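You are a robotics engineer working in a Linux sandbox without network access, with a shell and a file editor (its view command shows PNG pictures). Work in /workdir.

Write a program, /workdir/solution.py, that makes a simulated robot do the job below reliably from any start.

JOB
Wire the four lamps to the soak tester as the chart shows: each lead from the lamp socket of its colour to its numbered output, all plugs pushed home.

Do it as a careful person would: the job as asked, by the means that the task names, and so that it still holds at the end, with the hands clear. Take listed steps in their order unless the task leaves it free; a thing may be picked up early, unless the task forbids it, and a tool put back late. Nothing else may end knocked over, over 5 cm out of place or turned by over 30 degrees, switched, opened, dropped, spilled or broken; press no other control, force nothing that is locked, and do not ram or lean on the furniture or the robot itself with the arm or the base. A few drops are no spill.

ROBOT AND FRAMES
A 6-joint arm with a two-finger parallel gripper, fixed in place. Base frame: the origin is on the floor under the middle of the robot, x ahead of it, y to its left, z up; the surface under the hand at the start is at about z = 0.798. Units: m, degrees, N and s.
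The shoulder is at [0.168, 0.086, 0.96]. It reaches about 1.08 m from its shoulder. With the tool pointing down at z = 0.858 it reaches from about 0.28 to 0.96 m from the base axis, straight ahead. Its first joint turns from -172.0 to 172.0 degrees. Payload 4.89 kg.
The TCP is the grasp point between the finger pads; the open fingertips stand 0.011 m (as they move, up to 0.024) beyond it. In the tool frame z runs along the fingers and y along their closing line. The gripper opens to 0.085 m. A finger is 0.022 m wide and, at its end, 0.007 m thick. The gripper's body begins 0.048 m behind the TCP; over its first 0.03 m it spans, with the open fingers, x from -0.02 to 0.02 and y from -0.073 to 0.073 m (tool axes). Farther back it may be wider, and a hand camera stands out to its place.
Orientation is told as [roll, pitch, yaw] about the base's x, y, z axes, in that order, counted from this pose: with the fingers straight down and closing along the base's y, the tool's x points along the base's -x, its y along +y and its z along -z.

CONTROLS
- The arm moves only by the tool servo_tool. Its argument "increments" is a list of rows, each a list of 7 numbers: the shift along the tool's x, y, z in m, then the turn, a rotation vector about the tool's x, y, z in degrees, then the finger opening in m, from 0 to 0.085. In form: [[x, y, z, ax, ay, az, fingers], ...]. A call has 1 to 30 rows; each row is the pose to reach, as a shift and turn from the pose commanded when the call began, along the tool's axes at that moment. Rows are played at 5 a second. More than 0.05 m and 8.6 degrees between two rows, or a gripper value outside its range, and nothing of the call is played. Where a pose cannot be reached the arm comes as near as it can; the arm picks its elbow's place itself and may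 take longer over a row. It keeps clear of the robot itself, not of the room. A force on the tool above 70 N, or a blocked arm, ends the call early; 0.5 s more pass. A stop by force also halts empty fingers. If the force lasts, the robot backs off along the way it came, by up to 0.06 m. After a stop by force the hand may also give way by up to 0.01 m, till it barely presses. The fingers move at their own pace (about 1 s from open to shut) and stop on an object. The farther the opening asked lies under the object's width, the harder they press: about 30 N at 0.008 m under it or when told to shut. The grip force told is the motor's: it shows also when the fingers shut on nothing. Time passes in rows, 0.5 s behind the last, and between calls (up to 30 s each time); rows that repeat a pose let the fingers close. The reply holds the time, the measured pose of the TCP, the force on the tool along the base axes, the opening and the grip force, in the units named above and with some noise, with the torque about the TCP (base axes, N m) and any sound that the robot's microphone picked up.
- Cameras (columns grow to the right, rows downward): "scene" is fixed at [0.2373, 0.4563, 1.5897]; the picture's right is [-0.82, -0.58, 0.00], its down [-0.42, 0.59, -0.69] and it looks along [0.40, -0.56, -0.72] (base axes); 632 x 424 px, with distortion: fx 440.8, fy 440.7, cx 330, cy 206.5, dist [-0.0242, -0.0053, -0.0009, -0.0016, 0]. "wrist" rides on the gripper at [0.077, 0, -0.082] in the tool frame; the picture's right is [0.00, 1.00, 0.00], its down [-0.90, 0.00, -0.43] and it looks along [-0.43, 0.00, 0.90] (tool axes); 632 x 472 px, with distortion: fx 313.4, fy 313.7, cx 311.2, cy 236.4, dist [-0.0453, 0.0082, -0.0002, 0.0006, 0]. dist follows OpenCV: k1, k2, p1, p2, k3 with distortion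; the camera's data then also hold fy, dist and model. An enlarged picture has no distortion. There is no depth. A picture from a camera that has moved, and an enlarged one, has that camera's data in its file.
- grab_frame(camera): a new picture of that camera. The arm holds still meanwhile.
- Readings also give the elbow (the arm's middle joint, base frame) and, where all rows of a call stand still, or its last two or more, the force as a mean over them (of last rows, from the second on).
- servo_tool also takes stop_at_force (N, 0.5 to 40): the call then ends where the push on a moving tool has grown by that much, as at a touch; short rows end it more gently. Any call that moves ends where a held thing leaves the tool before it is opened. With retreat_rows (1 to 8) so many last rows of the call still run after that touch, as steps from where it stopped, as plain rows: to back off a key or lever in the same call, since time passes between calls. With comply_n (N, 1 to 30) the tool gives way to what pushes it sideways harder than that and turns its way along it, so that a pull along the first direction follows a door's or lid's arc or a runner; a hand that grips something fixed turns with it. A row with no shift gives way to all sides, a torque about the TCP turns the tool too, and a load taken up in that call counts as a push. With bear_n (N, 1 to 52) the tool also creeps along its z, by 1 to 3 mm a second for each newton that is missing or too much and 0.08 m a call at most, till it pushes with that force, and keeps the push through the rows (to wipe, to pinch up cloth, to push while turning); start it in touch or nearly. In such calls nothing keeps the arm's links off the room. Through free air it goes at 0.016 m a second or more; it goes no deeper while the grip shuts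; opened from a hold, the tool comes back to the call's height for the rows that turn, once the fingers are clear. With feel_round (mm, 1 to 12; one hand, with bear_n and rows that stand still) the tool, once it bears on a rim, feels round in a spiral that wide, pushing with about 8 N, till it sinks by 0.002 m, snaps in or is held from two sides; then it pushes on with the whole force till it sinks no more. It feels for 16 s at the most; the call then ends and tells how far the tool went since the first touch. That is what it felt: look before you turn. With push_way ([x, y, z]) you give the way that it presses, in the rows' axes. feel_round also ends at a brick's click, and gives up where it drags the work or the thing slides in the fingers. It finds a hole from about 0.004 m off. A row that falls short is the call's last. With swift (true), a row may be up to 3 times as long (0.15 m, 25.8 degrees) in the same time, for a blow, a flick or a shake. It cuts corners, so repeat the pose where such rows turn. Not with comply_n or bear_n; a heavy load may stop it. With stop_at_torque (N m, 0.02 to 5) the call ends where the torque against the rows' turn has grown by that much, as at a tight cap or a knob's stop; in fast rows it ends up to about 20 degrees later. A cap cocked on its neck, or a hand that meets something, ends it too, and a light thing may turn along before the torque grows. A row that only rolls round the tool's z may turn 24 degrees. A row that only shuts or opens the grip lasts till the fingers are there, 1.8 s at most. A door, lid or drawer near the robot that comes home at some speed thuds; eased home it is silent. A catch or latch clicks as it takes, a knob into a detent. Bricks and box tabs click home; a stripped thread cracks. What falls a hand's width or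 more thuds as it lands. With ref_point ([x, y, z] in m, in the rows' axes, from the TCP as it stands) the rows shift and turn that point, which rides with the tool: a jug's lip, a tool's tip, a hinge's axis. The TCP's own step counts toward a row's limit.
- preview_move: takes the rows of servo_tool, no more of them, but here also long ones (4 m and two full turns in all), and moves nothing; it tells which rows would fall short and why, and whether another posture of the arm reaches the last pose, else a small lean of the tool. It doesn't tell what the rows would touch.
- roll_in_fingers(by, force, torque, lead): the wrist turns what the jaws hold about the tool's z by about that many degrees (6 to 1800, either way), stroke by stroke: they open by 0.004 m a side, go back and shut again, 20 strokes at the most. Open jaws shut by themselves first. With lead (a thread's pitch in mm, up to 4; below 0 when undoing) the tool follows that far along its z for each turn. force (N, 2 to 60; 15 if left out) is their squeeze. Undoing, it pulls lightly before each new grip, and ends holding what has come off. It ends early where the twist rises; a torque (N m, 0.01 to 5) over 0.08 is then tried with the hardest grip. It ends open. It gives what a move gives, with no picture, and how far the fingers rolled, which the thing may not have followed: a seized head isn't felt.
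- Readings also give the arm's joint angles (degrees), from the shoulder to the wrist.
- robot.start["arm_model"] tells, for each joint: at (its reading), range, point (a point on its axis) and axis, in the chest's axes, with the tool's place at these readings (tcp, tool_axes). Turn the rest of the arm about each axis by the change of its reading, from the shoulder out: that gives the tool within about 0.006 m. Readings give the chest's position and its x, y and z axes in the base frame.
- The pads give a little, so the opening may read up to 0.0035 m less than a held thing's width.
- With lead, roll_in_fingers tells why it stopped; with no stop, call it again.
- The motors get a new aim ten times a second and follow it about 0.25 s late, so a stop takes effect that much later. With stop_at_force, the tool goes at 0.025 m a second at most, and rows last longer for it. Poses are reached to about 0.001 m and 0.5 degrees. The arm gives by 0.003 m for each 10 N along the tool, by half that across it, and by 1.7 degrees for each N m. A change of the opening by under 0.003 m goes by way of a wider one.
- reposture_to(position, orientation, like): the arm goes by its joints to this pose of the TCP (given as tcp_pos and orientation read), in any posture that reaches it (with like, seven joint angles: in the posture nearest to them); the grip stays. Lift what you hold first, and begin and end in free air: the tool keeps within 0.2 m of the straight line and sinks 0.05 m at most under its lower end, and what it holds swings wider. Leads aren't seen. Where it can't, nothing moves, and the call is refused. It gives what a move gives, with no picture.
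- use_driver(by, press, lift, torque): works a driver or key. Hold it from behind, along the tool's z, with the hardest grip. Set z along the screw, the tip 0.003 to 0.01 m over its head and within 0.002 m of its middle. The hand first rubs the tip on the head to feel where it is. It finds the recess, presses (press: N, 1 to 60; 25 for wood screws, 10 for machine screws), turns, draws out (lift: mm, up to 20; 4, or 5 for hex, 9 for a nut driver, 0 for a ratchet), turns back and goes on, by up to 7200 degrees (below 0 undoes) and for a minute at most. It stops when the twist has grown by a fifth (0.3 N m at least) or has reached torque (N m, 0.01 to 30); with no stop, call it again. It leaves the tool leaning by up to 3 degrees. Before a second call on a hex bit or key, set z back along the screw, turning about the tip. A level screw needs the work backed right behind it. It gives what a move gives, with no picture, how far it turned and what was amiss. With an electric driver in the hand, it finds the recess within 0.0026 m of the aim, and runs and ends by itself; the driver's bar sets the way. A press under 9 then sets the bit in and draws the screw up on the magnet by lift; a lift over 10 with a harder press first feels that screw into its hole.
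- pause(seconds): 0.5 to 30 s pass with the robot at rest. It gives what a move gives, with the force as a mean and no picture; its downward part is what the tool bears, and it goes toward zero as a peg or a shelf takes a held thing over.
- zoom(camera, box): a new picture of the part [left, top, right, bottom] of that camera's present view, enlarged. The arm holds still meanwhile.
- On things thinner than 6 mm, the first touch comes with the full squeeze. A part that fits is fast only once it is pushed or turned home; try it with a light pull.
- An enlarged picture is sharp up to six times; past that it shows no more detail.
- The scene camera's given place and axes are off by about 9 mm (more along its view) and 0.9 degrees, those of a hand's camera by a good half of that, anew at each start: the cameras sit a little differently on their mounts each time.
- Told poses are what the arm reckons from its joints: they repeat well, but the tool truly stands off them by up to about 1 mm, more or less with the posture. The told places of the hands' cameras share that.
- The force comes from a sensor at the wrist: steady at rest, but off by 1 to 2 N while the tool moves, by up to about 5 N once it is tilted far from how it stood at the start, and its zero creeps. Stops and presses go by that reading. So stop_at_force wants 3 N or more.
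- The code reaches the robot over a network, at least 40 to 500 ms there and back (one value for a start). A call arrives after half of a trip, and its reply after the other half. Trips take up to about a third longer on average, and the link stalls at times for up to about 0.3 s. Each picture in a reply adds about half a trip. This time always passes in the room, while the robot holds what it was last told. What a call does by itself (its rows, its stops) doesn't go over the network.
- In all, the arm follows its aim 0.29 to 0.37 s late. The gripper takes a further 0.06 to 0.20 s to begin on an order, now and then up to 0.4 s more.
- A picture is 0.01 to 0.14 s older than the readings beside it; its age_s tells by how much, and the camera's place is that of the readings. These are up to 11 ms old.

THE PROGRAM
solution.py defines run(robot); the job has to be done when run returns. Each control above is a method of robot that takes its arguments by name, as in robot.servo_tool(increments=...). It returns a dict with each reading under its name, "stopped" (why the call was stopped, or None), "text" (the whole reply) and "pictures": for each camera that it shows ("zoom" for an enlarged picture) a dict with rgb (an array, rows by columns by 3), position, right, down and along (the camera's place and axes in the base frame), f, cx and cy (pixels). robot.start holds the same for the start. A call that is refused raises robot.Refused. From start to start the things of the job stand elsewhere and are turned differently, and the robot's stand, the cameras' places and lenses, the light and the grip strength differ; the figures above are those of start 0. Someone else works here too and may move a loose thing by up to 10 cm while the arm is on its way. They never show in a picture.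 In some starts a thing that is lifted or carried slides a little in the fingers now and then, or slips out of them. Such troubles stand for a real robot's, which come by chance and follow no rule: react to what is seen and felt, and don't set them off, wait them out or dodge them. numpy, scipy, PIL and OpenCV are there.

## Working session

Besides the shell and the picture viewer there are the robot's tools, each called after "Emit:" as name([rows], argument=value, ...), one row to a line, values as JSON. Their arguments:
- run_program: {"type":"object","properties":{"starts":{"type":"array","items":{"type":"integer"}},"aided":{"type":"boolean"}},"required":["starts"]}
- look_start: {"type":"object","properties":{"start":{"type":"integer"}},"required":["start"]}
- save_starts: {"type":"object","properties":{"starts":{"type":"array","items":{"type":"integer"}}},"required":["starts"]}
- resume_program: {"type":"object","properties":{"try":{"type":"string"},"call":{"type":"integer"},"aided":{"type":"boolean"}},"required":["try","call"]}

Start 0 reads:
time_s: 0.0
tcp_pos: [0.5165, -0.3536, 1.0471]
orientation: [0.0, 0.0, 0.0]
contact_force: [0.0, 0.0, 0.0]
moment: [0.0, 0.0, 0.0]
width: 0.0853
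finger_force: 0.0
joint angles: [-51.2, 10.8, 0.0, 92.2, 103.0, 90.0, -51.2]
elbow: [0.1149, -0.0581, 1.3779]
chest position: [-0.0001, 0.0001, 0.9599]
chest axes: [[1.0, 0.0, 0.0], [0.0, 1.0, 0.0], [0.0, 0.0, 1.0]]
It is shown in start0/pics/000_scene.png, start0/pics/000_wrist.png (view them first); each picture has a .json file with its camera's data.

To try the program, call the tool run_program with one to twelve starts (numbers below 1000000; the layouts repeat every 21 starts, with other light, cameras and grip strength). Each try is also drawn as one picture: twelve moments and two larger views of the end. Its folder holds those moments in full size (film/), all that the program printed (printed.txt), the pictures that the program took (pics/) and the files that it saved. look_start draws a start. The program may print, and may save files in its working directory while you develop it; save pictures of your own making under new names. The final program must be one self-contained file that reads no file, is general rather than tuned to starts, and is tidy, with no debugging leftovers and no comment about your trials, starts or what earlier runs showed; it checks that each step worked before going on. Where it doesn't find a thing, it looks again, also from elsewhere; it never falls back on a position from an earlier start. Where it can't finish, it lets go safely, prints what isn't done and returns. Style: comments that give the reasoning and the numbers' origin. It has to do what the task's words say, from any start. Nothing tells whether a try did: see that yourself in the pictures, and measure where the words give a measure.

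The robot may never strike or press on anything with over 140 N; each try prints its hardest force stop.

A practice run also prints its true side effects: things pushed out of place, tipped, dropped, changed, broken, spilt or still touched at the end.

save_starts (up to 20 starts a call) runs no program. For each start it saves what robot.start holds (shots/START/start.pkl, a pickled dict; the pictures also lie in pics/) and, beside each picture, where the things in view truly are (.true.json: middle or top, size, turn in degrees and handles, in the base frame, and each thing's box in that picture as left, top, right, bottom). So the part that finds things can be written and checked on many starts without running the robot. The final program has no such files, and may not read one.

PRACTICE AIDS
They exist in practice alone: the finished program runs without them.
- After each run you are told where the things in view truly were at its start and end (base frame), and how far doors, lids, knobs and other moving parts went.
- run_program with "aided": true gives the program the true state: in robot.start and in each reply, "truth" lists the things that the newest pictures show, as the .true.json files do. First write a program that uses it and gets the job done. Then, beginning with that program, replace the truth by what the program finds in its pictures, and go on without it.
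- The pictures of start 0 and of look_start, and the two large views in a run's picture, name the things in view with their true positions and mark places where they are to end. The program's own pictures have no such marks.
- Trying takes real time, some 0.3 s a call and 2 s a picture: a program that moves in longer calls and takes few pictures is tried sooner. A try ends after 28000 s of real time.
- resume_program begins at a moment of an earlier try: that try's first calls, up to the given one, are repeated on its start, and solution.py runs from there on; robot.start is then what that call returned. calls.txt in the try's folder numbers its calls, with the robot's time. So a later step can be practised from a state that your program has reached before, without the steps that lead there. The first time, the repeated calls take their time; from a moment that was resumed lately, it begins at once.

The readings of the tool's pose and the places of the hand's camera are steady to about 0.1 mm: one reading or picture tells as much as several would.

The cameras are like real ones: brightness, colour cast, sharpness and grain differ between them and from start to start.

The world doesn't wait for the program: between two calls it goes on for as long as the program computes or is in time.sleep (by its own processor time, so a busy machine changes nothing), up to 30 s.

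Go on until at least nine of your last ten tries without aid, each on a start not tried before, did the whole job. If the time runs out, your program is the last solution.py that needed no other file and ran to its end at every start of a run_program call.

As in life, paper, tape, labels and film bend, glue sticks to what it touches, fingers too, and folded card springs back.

```bash
cd /workdir; ls -laR . | head -50; cat start0/pics/*.json; nproc; free -g
```

```text
.:
total 16
drwxr-xr-x  4 agent agent 4096 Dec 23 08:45 .
drwxr-xr-x 22 root  root  4096 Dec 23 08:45 ..
drwxr-xr-x  2 agent agent 4096 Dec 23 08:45 pics
drwxr-xr-x  3 agent agent 4096 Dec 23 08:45 start0

./pics:
total 8
drwxr-xr-x 2 agent agent 4096 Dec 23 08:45 .
drwxr-xr-x 4 agent agent 4096 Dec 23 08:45 ..

./start0:
total 12
drwxr-xr-x 3 agent agent 4096 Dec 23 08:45 .
drwxr-xr-x 4 agent agent 4096 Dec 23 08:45 ..
drwxr-xr-x 2 agent agent 4096 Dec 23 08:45 pics

./start0/pics:
total 868
drwxr-xr-x 2 agent agent   4096 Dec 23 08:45 .
drwxr-xr-x 3 agent agent   4096 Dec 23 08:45 ..
-rw-r--r-- 1 agent agent    279 Jan  1  1970 000_scene.json
-rw-r--r-- 1 agent agent 449994 Jan  1  1970 000_scene.png
-rw-r--r-- 1 agent agent    274 Jan  1  1970 000_wrist.json
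-rw-r--r-- 1 agent agent 420930 Jan  1  1970 000_wrist.png
{"position": [0.2373, 0.4563, 1.5897], "right": [-0.8166, -0.5773, 0.0], "down": [-0.418, 0.5913, -0.6897], "along": [0.3981, -0.5632, -0.7241], "f": 440.8, "cx": 330.0, "cy": 206.5, "fy": 440.7, "dist": [-0.0242, -0.0053, -0.0009, -0.0016, 0], "model": "radial", "age_s": 0.015}{"position": [0.4389, -0.353, 1.1286], "right": [0.0004, 1.0, 0.0018], "down": [0.9028, -0.0011, 0.4302], "along": [0.4302, 0.0014, -0.9028], "f": 313.4, "cx": 311.2, "cy": 236.4, "fy": 313.7, "dist": [-0.0453, 0.0082, -0.0002, 0.0006, 0], "model": "radial", "age_s": 0.044}2
               total        used        free      shared  buff/cache   available
Mem:               3           0           3           0           0           3
Swap:              0           0           0
```

View /workdir/start0/pics/000_scene.png

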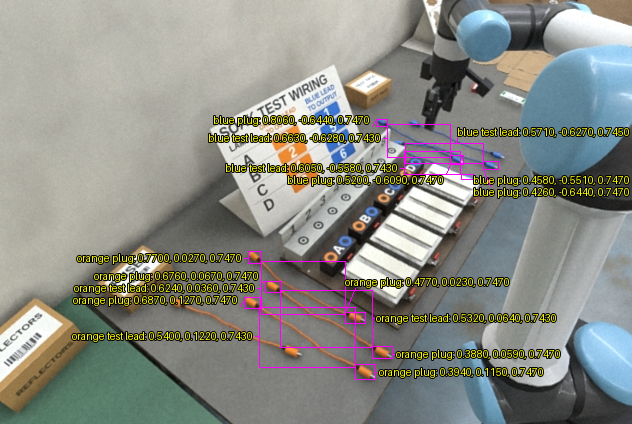

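View /workdir/start0/pics/000_wrist.png

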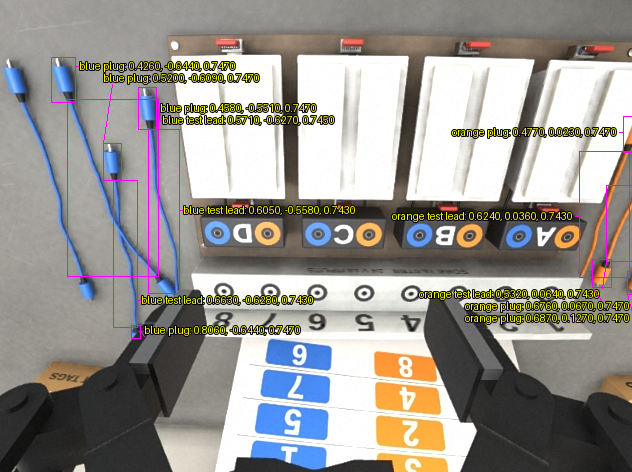

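Emit:
save_starts(starts=[0,1,2,3,4,5,6,7,8,9,10,11,12,13,14,15,16,17,18,19])

```text
shots/0: start.pkl, pics/000_scene.true.json, pics/000_wrist.true.json
shots/1: start.pkl, pics/000_scene.true.json, pics/000_wrist.true.json
shots/2: start.pkl, pics/000_scene.true.json, pics/000_wrist.true.json
shots/3: start.pkl, pics/000_scene.true.json, pics/000_wrist.true.json
shots/4: start.pkl, pics/000_scene.true.json, pics/000_wrist.true.json
shots/5: start.pkl, pics/000_scene.true.json, pics/000_wrist.true.json
shots/6: start.pkl, pics/000_scene.true.json, pics/000_wrist.true.json
shots/7: start.pkl, pics/000_scene.true.json, pics/000_wrist.true.json
shots/8: start.pkl, pics/000_scene.true.json, pics/000_wrist.true.json
shots/9: start.pkl, pics/000_scene.true.json, pics/000_wrist.true.json
shots/10: start.pkl, pics/000_scene.true.json, pics/000_wrist.true.json
shots/11: start.pkl, pics/000_scene.true.json, pics/000_wrist.true.json
shots/12: start.pkl, pics/000_scene.true.json, pics/000_wrist.true.json
shots/13: start.pkl, pics/000_scene.true.json, pics/000_wrist.true.json
shots/14: start.pkl, pics/000_scene.true.json, pics/000_wrist.true.json
shots/15: start.pkl, pics/000_scene.true.json, pics/000_wrist.true.json
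shots/16: start.pkl, pics/000_scene.true.json, pics/000_wrist.true.json
shots/17: start.pkl, pics/000_scene.true.json, pics/000_wrist.true.json
shots/18: start.pkl, pics/000_scene.true.json, pics/000_wrist.true.json
shots/19: start.pkl, pics/000_scene.true.json, pics/000_wrist.true.json
```

Emit:
look_start(start=1)

```text
time_s: 0.0
tcp_pos: [0.5374, -0.0177, 1.0754]
orientation: [0.0, 0.0, 0.0]
contact_force: [0.0, 0.0, 0.0]
moment: [0.0, 0.0, 0.0]
width: 0.0852
finger_force: 0.1
joint angles: [-18.4, -3.7, 0.0, 103.5, 99.8, 90.0, -18.5]
elbow: [0.0359, 0.015, 1.3839]
chest position: [0.0001, -0.0, 0.9599]
chest axes: [[1.0, 0.0, 0.0], [0.0, 1.0, 0.0], [0.0, 0.0, 1.0]]
pictures: runs/002_start1/pics/000_scene.png, runs/002_start1/pics/000_wrist.png
```

```bash
cd /workdir; ls -R shots/0 runs; cat shots/0/pics/000_scene.true.json; echo; cat shots/0/pics/000_wrist.true.json; python3 -c "
import pickle
d=pickle.load(open('shots/0/start.pkl','rb'))
for k,v in d.items():
    if k=='pictures':
        for c,p in v.items():
            print(c,{a:(b if a!='rgb' else b.shape) for a,b in p.items()})
    else: print(k,v)
"; python3 -c "
import cv2,scipy,numpy,sys;print(cv2.__version__,scipy.__version__,numpy.__version__,sys.version)"; pip list 2>/dev/null
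```

```text
runs:
002_start1

runs/002_start1:
pics

runs/002_start1/pics:
000_scene.json
000_scene.png
000_wrist.json
000_wrist.png

shots/0:
pics
start.pkl

shots/0/pics:
000_scene.json
000_scene.png
000_scene.true.json
000_wrist.json
000_wrist.png
000_wrist.true.json
{"time_s": 0.0, "things": [{"name": "orange test lead", "centre": [0.624, 0.036, 0.743], "corners": [[0.749, 0.029, 0.747], [0.749, 0.029, 0.747], [0.498, 0.027, 0.747], [0.498, 0.027, 0.747]], "top_z": 0.747, "box": [261, 261, 345, 314]}, {"name": "orange plug", "centre": [0.477, 0.023, 0.747], "size": [0.015, 0.015, 0.046], "yaw": -79.0, "tilt": 90, "foot_top_z": [0.739, 0.756], "box": [345, 312, 365, 323]}, {"name": "orange plug", "centre": [0.77, 0.027, 0.747], "size": [0.015, 0.015, 0.046], "yaw": -95.0, "tilt": 90, "foot_top_z": [0.739, 0.756], "box": [248, 251, 261, 263]}, {"name": "blue test lead", "centre": [0.605, -0.558, 0.743], "corners": [[0.731, -0.563, 0.747], [0.731, -0.563, 0.747], [0.479, -0.552, 0.747], [0.479, -0.552, 0.747]], "top_z": 0.747, "box": [404, 151, 460, 174]}, {"name": "blue plug", "centre": [0.458, -0.551, 0.747], "size": [0.015, 0.015, 0.046], "yaw": -93.0, "tilt": 90, "foot_top_z": [0.739, 0.756], "box": [461, 174, 473, 179]}, {"name": "orange test lead", "centre": [0.532, 0.064, 0.743], "corners": [[0.655, 0.066, 0.747], [0.655, 0.066, 0.747], [0.409, 0.061, 0.747], [0.409, 0.061, 0.747]], "top_z": 0.747, "box": [280, 290, 372, 347]}, {"name": "orange plug", "centre": [0.388, 0.059, 0.747], "size": [0.015, 0.015, 0.046], "yaw": -87.0, "tilt": 90, "foot_top_z": [0.739, 0.756], "box": [372, 346, 392, 358]}, {"name": "orange plug", "centre": [0.676, 0.067, 0.747], "size": [0.015, 0.015, 0.046], "yaw": -89.0, "tilt": 90, "foot_top_z": [0.739, 0.756], "box": [265, 281, 281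, 292]}, {"name": "blue test lead", "centre": [0.663, -0.628, 0.743], "corners": [[0.785, -0.642, 0.747], [0.541, -0.612, 0.747], [0.541, -0.612, 0.747], [0.785, -0.642, 0.747]], "top_z": 0.747, "box": [387, 124, 450, 157]}, {"name": "blue plug", "centre": [0.52, -0.609, 0.747], "size": [0.015, 0.015, 0.046], "yaw": -97.0, "tilt": 90, "foot_top_z": [0.739, 0.756], "box": [450, 155, 463, 164]}, {"name": "blue plug", "centre": [0.806, -0.644, 0.747], "size": [0.015, 0.015, 0.046], "yaw": -95.0, "tilt": 90, "foot_top_z": [0.739, 0.756], "box": [376, 119, 387, 126]}, {"name": "orange test lead", "centre": [0.54, 0.122, 0.743], "corners": [[0.666, 0.126, 0.747], [0.666, 0.126, 0.747], [0.415, 0.116, 0.747], [0.415, 0.116, 0.747]], "top_z": 0.747, "box": [259, 307, 355, 367]}, {"name": "orange plug", "centre": [0.394, 0.115, 0.747], "size": [0.015, 0.015, 0.046], "yaw": -88.0, "tilt": 90, "foot_top_z": [0.739, 0.756], "box": [355, 364, 375, 379]}, {"name": "orange plug", "centre": [0.687, 0.127, 0.747], "size": [0.015, 0.015, 0.046], "yaw": -88.0, "tilt": 90, "foot_top_z": [0.739, 0.756], "box": [244, 297, 260, 308]}, {"name": "blue test lead", "centre": [0.571, -0.627, 0.745], "corners": [[0.688, -0.586, 0.747], [0.688, -0.586, 0.747], [0.447, -0.643, 0.747], [0.447, -0.643, 0.747]], "top_z": 0.747, "box": [405, 143, 483, 163]}, {"name": "blue plug", "centre": [0.426, -0.644, 0.747], "size": [0.015, 0.015, 0.046], "yaw": -88.0, "tilt": 90, "foot_top_z": [0.737, 0.758], "box": [483, 161, 498, 169]}]}
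{"time_s": 0.0, "things": [{"name": "orange test lead", "centre": [0.624, 0.036, 0.743], "corners": [[0.749, 0.029, 0.747], [0.749, 0.029, 0.747], [0.498, 0.027, 0.747], [0.498, 0.027, 0.747]], "top_z": 0.747, "box": [579, 151, 629, 277]}, {"name": "orange plug", "centre": [0.477, 0.023, 0.747], "size": [0.015, 0.015, 0.046], "yaw": -79.0, "tilt": 90, "foot_top_z": [0.739, 0.756], "box": [623, 116, 636, 152]}, {"name": "orange plug", "centre": [0.77, 0.027, 0.747], "size": [0.015, 0.015, 0.046], "yaw": -95.0, "tilt": 90, "foot_top_z": [0.739, 0.756]}, {"name": "blue test lead", "centre": [0.605, -0.558, 0.743], "corners": [[0.731, -0.563, 0.747], [0.731, -0.563, 0.747], [0.479, -0.552, 0.747], [0.479, -0.552, 0.747]], "top_z": 0.747, "box": [148, 129, 179, 293]}, {"name": "blue plug", "centre": [0.458, -0.551, 0.747], "size": [0.015, 0.015, 0.046], "yaw": -93.0, "tilt": 90, "foot_top_z": [0.739, 0.756], "box": [138, 87, 156, 129]}, {"name": "orange test lead", "centre": [0.532, 0.064, 0.743], "corners": [[0.655, 0.066, 0.747], [0.655, 0.066, 0.747], [0.409, 0.061, 0.747], [0.409, 0.061, 0.747]], "top_z": 0.747, "box": [606, 185, 637, 261]}, {"name": "orange plug", "centre": [0.388, 0.059, 0.747], "size": [0.015, 0.015, 0.046], "yaw": -87.0, "tilt": 90, "foot_top_z": [0.739, 0.756]}, {"name": "orange plug", "centre": [0.676, 0.067, 0.747], "size": [0.015, 0.015, 0.046], "yaw": -89.0, "tilt": 90, "foot_top_z": [0.739, 0.756], "box": [592, 259, 611, 287]}, {"name": "blue test lead", "centre": [0.663, -0.628, 0.743], "corners": [[0.785, -0.642, 0.747], [0.541, -0.612, 0.747], [0.541, -0.612, 0.747], [0.785, -0.642, 0.747]], "top_z": 0.747, "box": [113, 180, 137, 327]}, {"name": "blue plug", "centre": [0.52, -0.609, 0.747], "size": [0.015, 0.015, 0.046], "yaw": -97.0, "tilt":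 90, "foot_top_z": [0.739, 0.756], "box": [103, 143, 121, 180]}, {"name": "blue plug", "centre": [0.806, -0.644, 0.747], "size": [0.015, 0.015, 0.046], "yaw": -95.0, "tilt": 90, "foot_top_z": [0.739, 0.756], "box": [131, 325, 140, 338]}, {"name": "orange test lead", "centre": [0.54, 0.122, 0.743], "corners": [[0.666, 0.126, 0.747], [0.666, 0.126, 0.747], [0.415, 0.116, 0.747], [0.415, 0.116, 0.747]], "top_z": 0.747}, {"name": "orange plug", "centre": [0.394, 0.115, 0.747], "size": [0.015, 0.015, 0.046], "yaw": -88.0, "tilt": 90, "foot_top_z": [0.739, 0.756]}, {"name": "orange plug", "centre": [0.687, 0.127, 0.747], "size": [0.015, 0.015, 0.046], "yaw": -88.0, "tilt": 90, "foot_top_z": [0.739, 0.756], "box": [627, 271, 637, 294]}, {"name": "blue test lead", "centre": [0.571, -0.627, 0.745], "corners": [[0.688, -0.586, 0.747], [0.688, -0.586, 0.747], [0.447, -0.643, 0.747], [0.447, -0.643, 0.747]], "top_z": 0.747, "box": [67, 99, 158, 276]}, {"name": "blue plug", "centre": [0.426, -0.644, 0.747], "size": [0.015, 0.015, 0.046], "yaw": -88.0, "tilt": 90, "foot_top_z": [0.737, 0.758], "box": [51, 57, 75, 102]}]}stopped None
text time_s: 0.0
tcp_pos: [0.5165, -0.3536, 1.0471]
orientation: [0.0, 0.0, 0.0]
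contact_force: [0.0, 0.0, 0.0]
moment: [0.0, 0.0, 0.0]
width: 0.0853
finger_force: 0.0
joint angles: [-51.2, 10.8, 0.0, 92.2, 103.0, 90.0, -51.2]
elbow: [0.1149, -0.0581, 1.3779]
chest position: [-0.0001, 0.0001, 0.9599]
chest axes: [[1.0, 0.0, 0.0], [0.0, 1.0, 0.0], [0.0, 0.0, 1.0]]
time_s 0.0
tcp_pos [0.5165, -0.3536, 1.0471]
orientation [0.0, 0.0, 0.0]
contact_force [0.0, 0.0, 0.0]
moment [0.0, 0.0, 0.0]
width 0.0853
finger_force 0.0
joint angles [-51.2, 10.8, 0.0, 92.2, 103.0, 90.0, -51.2]
elbow [0.1149, -0.0581, 1.3779]
chest position [-0.0001, 0.0001, 0.9599]
chest axes [[1.0, 0.0, 0.0], [0.0, 1.0, 0.0], [0.0, 0.0, 1.0]]
scene {'position': array([0.2373, 0.4563, 1.5897]), 'right': array([-0.8166, -0.5773,  0.    ]), 'down': array([-0.418 ,  0.5913, -0.6897]), 'along': array([ 0.3981, -0.5632, -0.7241]), 'f': 440.8, 'cx': 330.0, 'cy': 206.5, 'fy': 440.7, 'dist': array([-0.0242, -0.0053, -0.0009, -0.0016,  0.    ]), 'model': 'radial', 'age_s': 0.015, 'rgb': (424, 632, 3)}
wrist {'position': array([ 0.4389, -0.353 ,  1.1286]), 'right': array([4.0e-04, 1.0e+00, 1.8e-03]), 'down': array([ 0.9028, -0.0011,  0.4302]), 'along': array([ 0.4302,  0.0014, -0.9028]), 'f': 313.4, 'cx': 311.2, 'cy': 236.4, 'fy': 313.7, 'dist': array([-0.0453,  0.0082, -0.0002,  0.0006,  0.    ]), 'model': 'radial', 'age_s': 0.044, 'rgb': (472, 632, 3)}
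arm_model {'at': [-51.17, 10.78, 0.0, 92.24, 103.0, 90.02, -51.18], 'range': [[-170.0, 170.0], [-95.0, 112.0], [0.0, 0.0], [2.0, 164.0], [-66.0, 273.0], [-170.0, 170.0], [-175.0, 175.0]], 'point': [[0.06, 0.0, 0.0], [0.1675, 0.0865, 0.0], [0.1675, 0.0865, 0.0], [0.1153, -0.0575, 0.4175], [0.3547, -0.3551, 0.3292], [0.4537, -0.2754, 0.3292], [0.5163, -0.3534, 0.2292]], 'axis': [[0.0, 0.0, 1.0], [0.779, 0.627, 0.0], [0.0, 0.0, 0.0], [0.779, 0.627, 0.0], [-0.779, -0.627, 0.0], [-0.627, 0.779, 0.0002], [-0.0004, 0.0, -1.0]], 'slides': [False, False, False, False, False, False, False], 'tcp': [0.5163, -0.3534, 0.0871], 'tool_axes': [[-1.0, -0.0001, 0.0004], [-0.0001, 1.0, 0.0], [-0.0004, 0.0, -1.0]]}
4.12.0 1.16.1 2.3.5 3.13.15 (main, Aug  5 2026, 12:25:43) [GCC 15.3.0]
```

View /workdir/runs/002_start1/pics/000_scene.png

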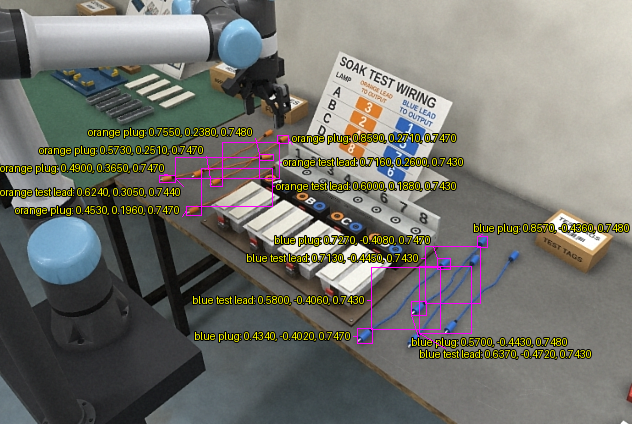

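```bash
cd /workdir; mkdir -p tmp; cat > tmp/mont.py <<'E'
import pickle,numpy as np,cv2
S=[pickle.load(open(f'shots/{i}/start.pkl','rb')) for i in range(20)]
for cam in ['scene','wrist']:
  for k in range(0,20,6):
    ims=[]
    for i in range(k,k+6):
        if i<20:
            im=S[i]['pictures'][cam]['rgb'][:,:,::-1].copy()
            cv2.putText(im,str(i),(5,25),0,0.9,(0,0,255),2)
            ims.append(im)
        else: ims.append(ims[-1]*0)
    h=max(x.shape[0] for x in ims);w=max(x.shape[1] for x in ims)
    ims=[cv2.copyMakeBorder(x,0,h-x.shape[0],0,w-x.shape[1],0) for x in ims]
    cv2.imwrite(f'tmp/m_{cam}_{k}.png',np.vstack([np.hstack(ims[:3]),np.hstack(ims[3:])]))
for i,s in enumerate(S):
    p=s['pictures']
    print(i,s['tcp_pos'],s['orientation'],s['joint angles'],s['chest position'],np.round(p['scene']['position'],2),p['scene']['rgb'].shape,p['scene']['f'],p['wrist']['f'],p['wrist']['rgb'].shape, np.round(p['wrist']['position']-s['tcp_pos'],4),p['wrist']['along'],p['wrist']['dist'])
E
python3 tmp/mont.py
```

```text
0 [0.5165, -0.3536, 1.0471] [0.0, 0.0, 0.0] [-51.2, 10.8, 0.0, 92.2, 103.0, 90.0, -51.2] [-0.0001, 0.0001, 0.9599] [0.24 0.46 1.59] (424, 632, 3) 440.8 313.4 (472, 632, 3) [-0.0776  0.0006  0.0815] [ 0.4302  0.0014 -0.9028] [-0.0453  0.0082 -0.0002  0.0006  0.    ]
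1 [0.5374, -0.0177, 1.0754] [0.0, 0.0, 0.0] [-18.4, -3.7, 0.0, 103.5, 99.8, 90.0, -18.5] [0.0001, -0.0, 0.9599] [-0.19 -0.86  1.7 ] (424, 632, 3) 569.8 313.4 (472, 632, 3) [-0.0769  0.0004  0.0814] [ 4.295e-01  4.000e-04 -9.031e-01] [-0.0453  0.0082 -0.0002  0.0006  0.    ]
2 [0.5585, 0.1158, 1.031] [0.0, 0.0, -0.1] [-2.1, 2.5, 0.0, 104.0, 106.5, 90.0, -2.0] [-0.0001, 0.0, 0.9601] [0.06 0.64 1.45] (424, 632, 3) 490.0 313.4 (472, 632, 3) [-0.0774  0.0001  0.0816] [ 0.4302 -0.0014 -0.9027] [-0.0453  0.0082 -0.0002  0.0006  0.    ]
3 [0.5652, 0.0142, 1.0233] [0.0, 0.0, 0.0] [-13.8, 1.9, 0.0, 105.9, 107.8, 90.0, -13.8] [-0.0001, 0.0, 0.9599] [ 0.08 -0.68  1.71] (424, 632, 3) 462.8 313.4 (472, 632, 3) [-0.0767  0.0005  0.0813] [ 4.301e-01 -7.000e-04 -9.029e-01] [-0.0453  0.0082 -0.0002  0.0006  0.    ]
4 [0.5552, 0.073, 1.042] [-0.1, 0.0, 0.1] [-7.1, 0.5, 0.0, 104.5, 105.0, 90.1, -7.1] [0.0001, 0.0, 0.9598] [ 0.03 -0.76  1.62] (424, 632, 3) 515.8 313.4 (472, 632, 3) [-0.0766  0.0008  0.0813] [ 4.301e-01 -2.000e-04 -9.028e-01] [-0.0453  0.0082 -0.0002  0.0006  0.    ]
5 [0.4326, -0.2514, 1.0261] [0.0, -0.1, 0.0] [-51.4, -6.3, 0.0, 113.2, 107.0, 90.0, -51.3] [-0.0, -0.0002, 0.9598] [ 0.49 -0.85  1.67] (424, 632, 3) 415.9 313.4 (472, 632, 3) [-0.0763  0.0004  0.0814] [ 4.306e-01 -3.000e-04 -9.026e-01] [-0.0453  0.0082 -0.0002  0.0006  0.    ]
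6 [0.396, -0.1697, 1.0558] [0.0, 0.1, 0.1] [-47.6, -18.4, 0.0, 118.0, 99.5, 90.1, -47.7] [-0.0, -0.0001, 0.9599] [0.08 0.6  1.53] (424, 632, 3) 497.7 313.4 (472, 632, 3) [-0.0773  0.0006  0.0812] [ 0.429   0.0013 -0.9033] [-0.0453  0.0082 -0.0002  0.0006  0.    ]
7 [0.4502, -0.4299, 1.0819] [0.1, 0.0, 0.0] [-61.1, 10.4, 0.0, 87.5, 97.8, 90.0, -61.1] [-0.0, -0.0001, 0.9602] [0.43 0.55 1.69] (424, 632, 3) 400.1 313.4 (472, 632, 3) [-0.077   0.0009  0.0815] [ 4.276e-01 -3.000e-04 -9.040e-01] [-0.0453  0.0082 -0.0002  0.0006  0.    ]
8 [0.3491, -0.3897, 1.0898] [0.0, 0.0, 0.0] [-69.5, -3.0, 0.0, 100.7, 97.7, 90.0, -69.5] [-0.0002, -0.0002, 0.96] [0.17 0.51 1.55] (424, 632, 3) 445.1 313.4 (472, 632, 3) [-0.0766 -0.0008  0.0814] [ 0.4302 -0.001  -0.9028] [-0.0453  0.0082 -0.0002  0.0006  0.    ]
9 [0.1602, -0.4924, 1.0421] [0.0, 0.0, 0.0] [-94.0, 0.7, 0.0, 104.2, 104.9, 90.0, -93.9] [0.0, 0.0001, 0.9602] [0.51 0.09 1.7 ] (424, 632, 3) 406.1 313.4 (472, 632, 3) [-0.0761  0.0006  0.0813] [ 4.301e-01 -1.000e-04 -9.028e-01] [-0.0453  0.0082 -0.0002  0.0006  0.    ]
10 [0.5952, -0.0419, 1.0259] [0.0, 0.0, 0.0] [-18.9, 6.1, 0.0, 100.9, 107.0, 90.0, -18.9] [0.0, -0.0, 0.96] [-0.27  0.5   1.62] (424, 632, 3) 480.5 313.4 (472, 632, 3) [-0.0763  0.0001  0.0813] [ 0.4291  0.0022 -0.9032] [-0.0453  0.0082 -0.0002  0.0006  0.    ]
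11 [0.389, -0.3182, 1.1246] [0.0, -0.1, 0.0] [-61.1, -7.4, 0.0, 99.5, 92.2, 90.0, -61.1] [0.0, 0.0001, 0.96] [0.15 0.32 1.64] (424, 632, 3) 416.8 313.4 (472, 632, 3) [-0.0778  0.0003  0.0813] [ 4.318e-01 -7.000e-04 -9.020e-01] [-0.0453  0.0082 -0.0002  0.0006  0.    ]
12 [0.5374, -0.0877, 1.0335] [0.0, 0.0, 0.0] [-26.4, -1.3, 0.0, 107.5, 106.2, 90.0, -26.4] [-0.0001, -0.0, 0.9599] [0.26 0.01 1.98] (424, 632, 3) 447.2 313.4 (472, 632, 3) [-0.0762  0.0006  0.0815] [ 0.4291 -0.0016 -0.9033] [-0.0453  0.0082 -0.0002  0.0006  0.    ]
13 [0.4384, 0.2557, 1.0949] [0.0, 0.0, 0.0] [17.0, -7.1, 0.0, 103.7, 96.6, 90.0, 17.0] [0.0001, 0.0001, 0.96] [ 1.09 -0.4   1.53] (424, 632, 3) 442.6 313.4 (472, 632, 3) [-0.0763  0.0004  0.0812] [ 4.299e-01 -1.000e-04 -9.028e-01] [-0.0453  0.0082 -0.0002  0.0006  0.    ]
14 [0.5279, -0.3527, 1.0515] [0.0, 0.0, 0.0] [-50.2, 11.8, 0.0, 90.3, 102.2, 90.0, -50.2] [-0.0003, -0.0002, 0.96] [0.01 0.95 1.74] (424, 632, 3) 569.8 313.4 (472, 632, 3) [-0.076  -0.0002  0.0814] [ 4.309e-01  1.000e-04 -9.025e-01] [-0.0453  0.0082 -0.0002  0.0006  0.    ]
15 [0.6041, -0.1514, 1.0954] [0.0, 0.0, 0.0] [-29.3, 8.0, 0.0, 88.3, 96.3, 90.0, -29.3] [0.0, 0.0001, 0.9602] [0.32 0.7  1.93] (424, 632, 3) 522.3 313.4 (472, 632, 3) [-0.0775  0.0002  0.0815] [ 0.4302  0.0014 -0.9027] [-0.0453  0.0082 -0.0002  0.0006  0.    ]
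16 [-0.133, -0.7642, 1.0873] [0.0, 0.0, 0.0] [-114.0, 42.8, 0.0, 38.7, 81.5, 90.0, -113.9] [0.0001, 0.0, 0.96] [0.46 0.21 1.64] (424, 632, 3) 363.6 313.4 (472, 632, 3) [-0.0773  0.0004  0.0813] [ 4.297e-01  3.000e-04 -9.031e-01] [-0.0453  0.0082 -0.0002  0.0006  0.    ]
17 [0.5668, 0.1511, 1.0335] [0.0, 0.0, -0.1] [1.9, 4.7, 0.0, 101.3, 106.0, 90.0, 2.0] [-0.0, -0.0001, 0.9601] [-0.01 -0.67  1.54] (424, 632, 3) 533.7 313.4 (472, 632, 3) [-0.0764  0.0004  0.0814] [ 4.311e-01  7.000e-04 -9.023e-01] [-0.0453  0.0082 -0.0002  0.0006  0.    ]
18 [0.3716, -0.2327, 1.049] [-0.1, 0.0, 0.1] [-56.9, -16.4, 0.0, 117.7, 101.4, 90.0, -57.0] [-0.0002, 0.0001, 0.9601] [-0.04  0.48  2.07] (424, 632, 3) 556.5 313.4 (472, 632, 3) [-0.0775  0.0007  0.0812] [ 4.301e-01 -5.000e-04 -9.028e-01] [-0.0453  0.0082 -0.0002  0.0006  0.    ]
19 [0.5386, 0.1544, 1.0351] [0.1, 0.0, 0.0] [2.4, 1.0, 0.0, 104.9, 105.9, 89.9, 2.4] [-0.0, -0.0002, 0.96] [-0.01 -1.08  1.75] (424, 632, 3) 569.8 313.4 (472, 632, 3) [-0.0761 -0.0002  0.0814] [ 0.4293  0.002  -0.9032] [-0.0453  0.0082 -0.0002  0.0006  0.    ]
```

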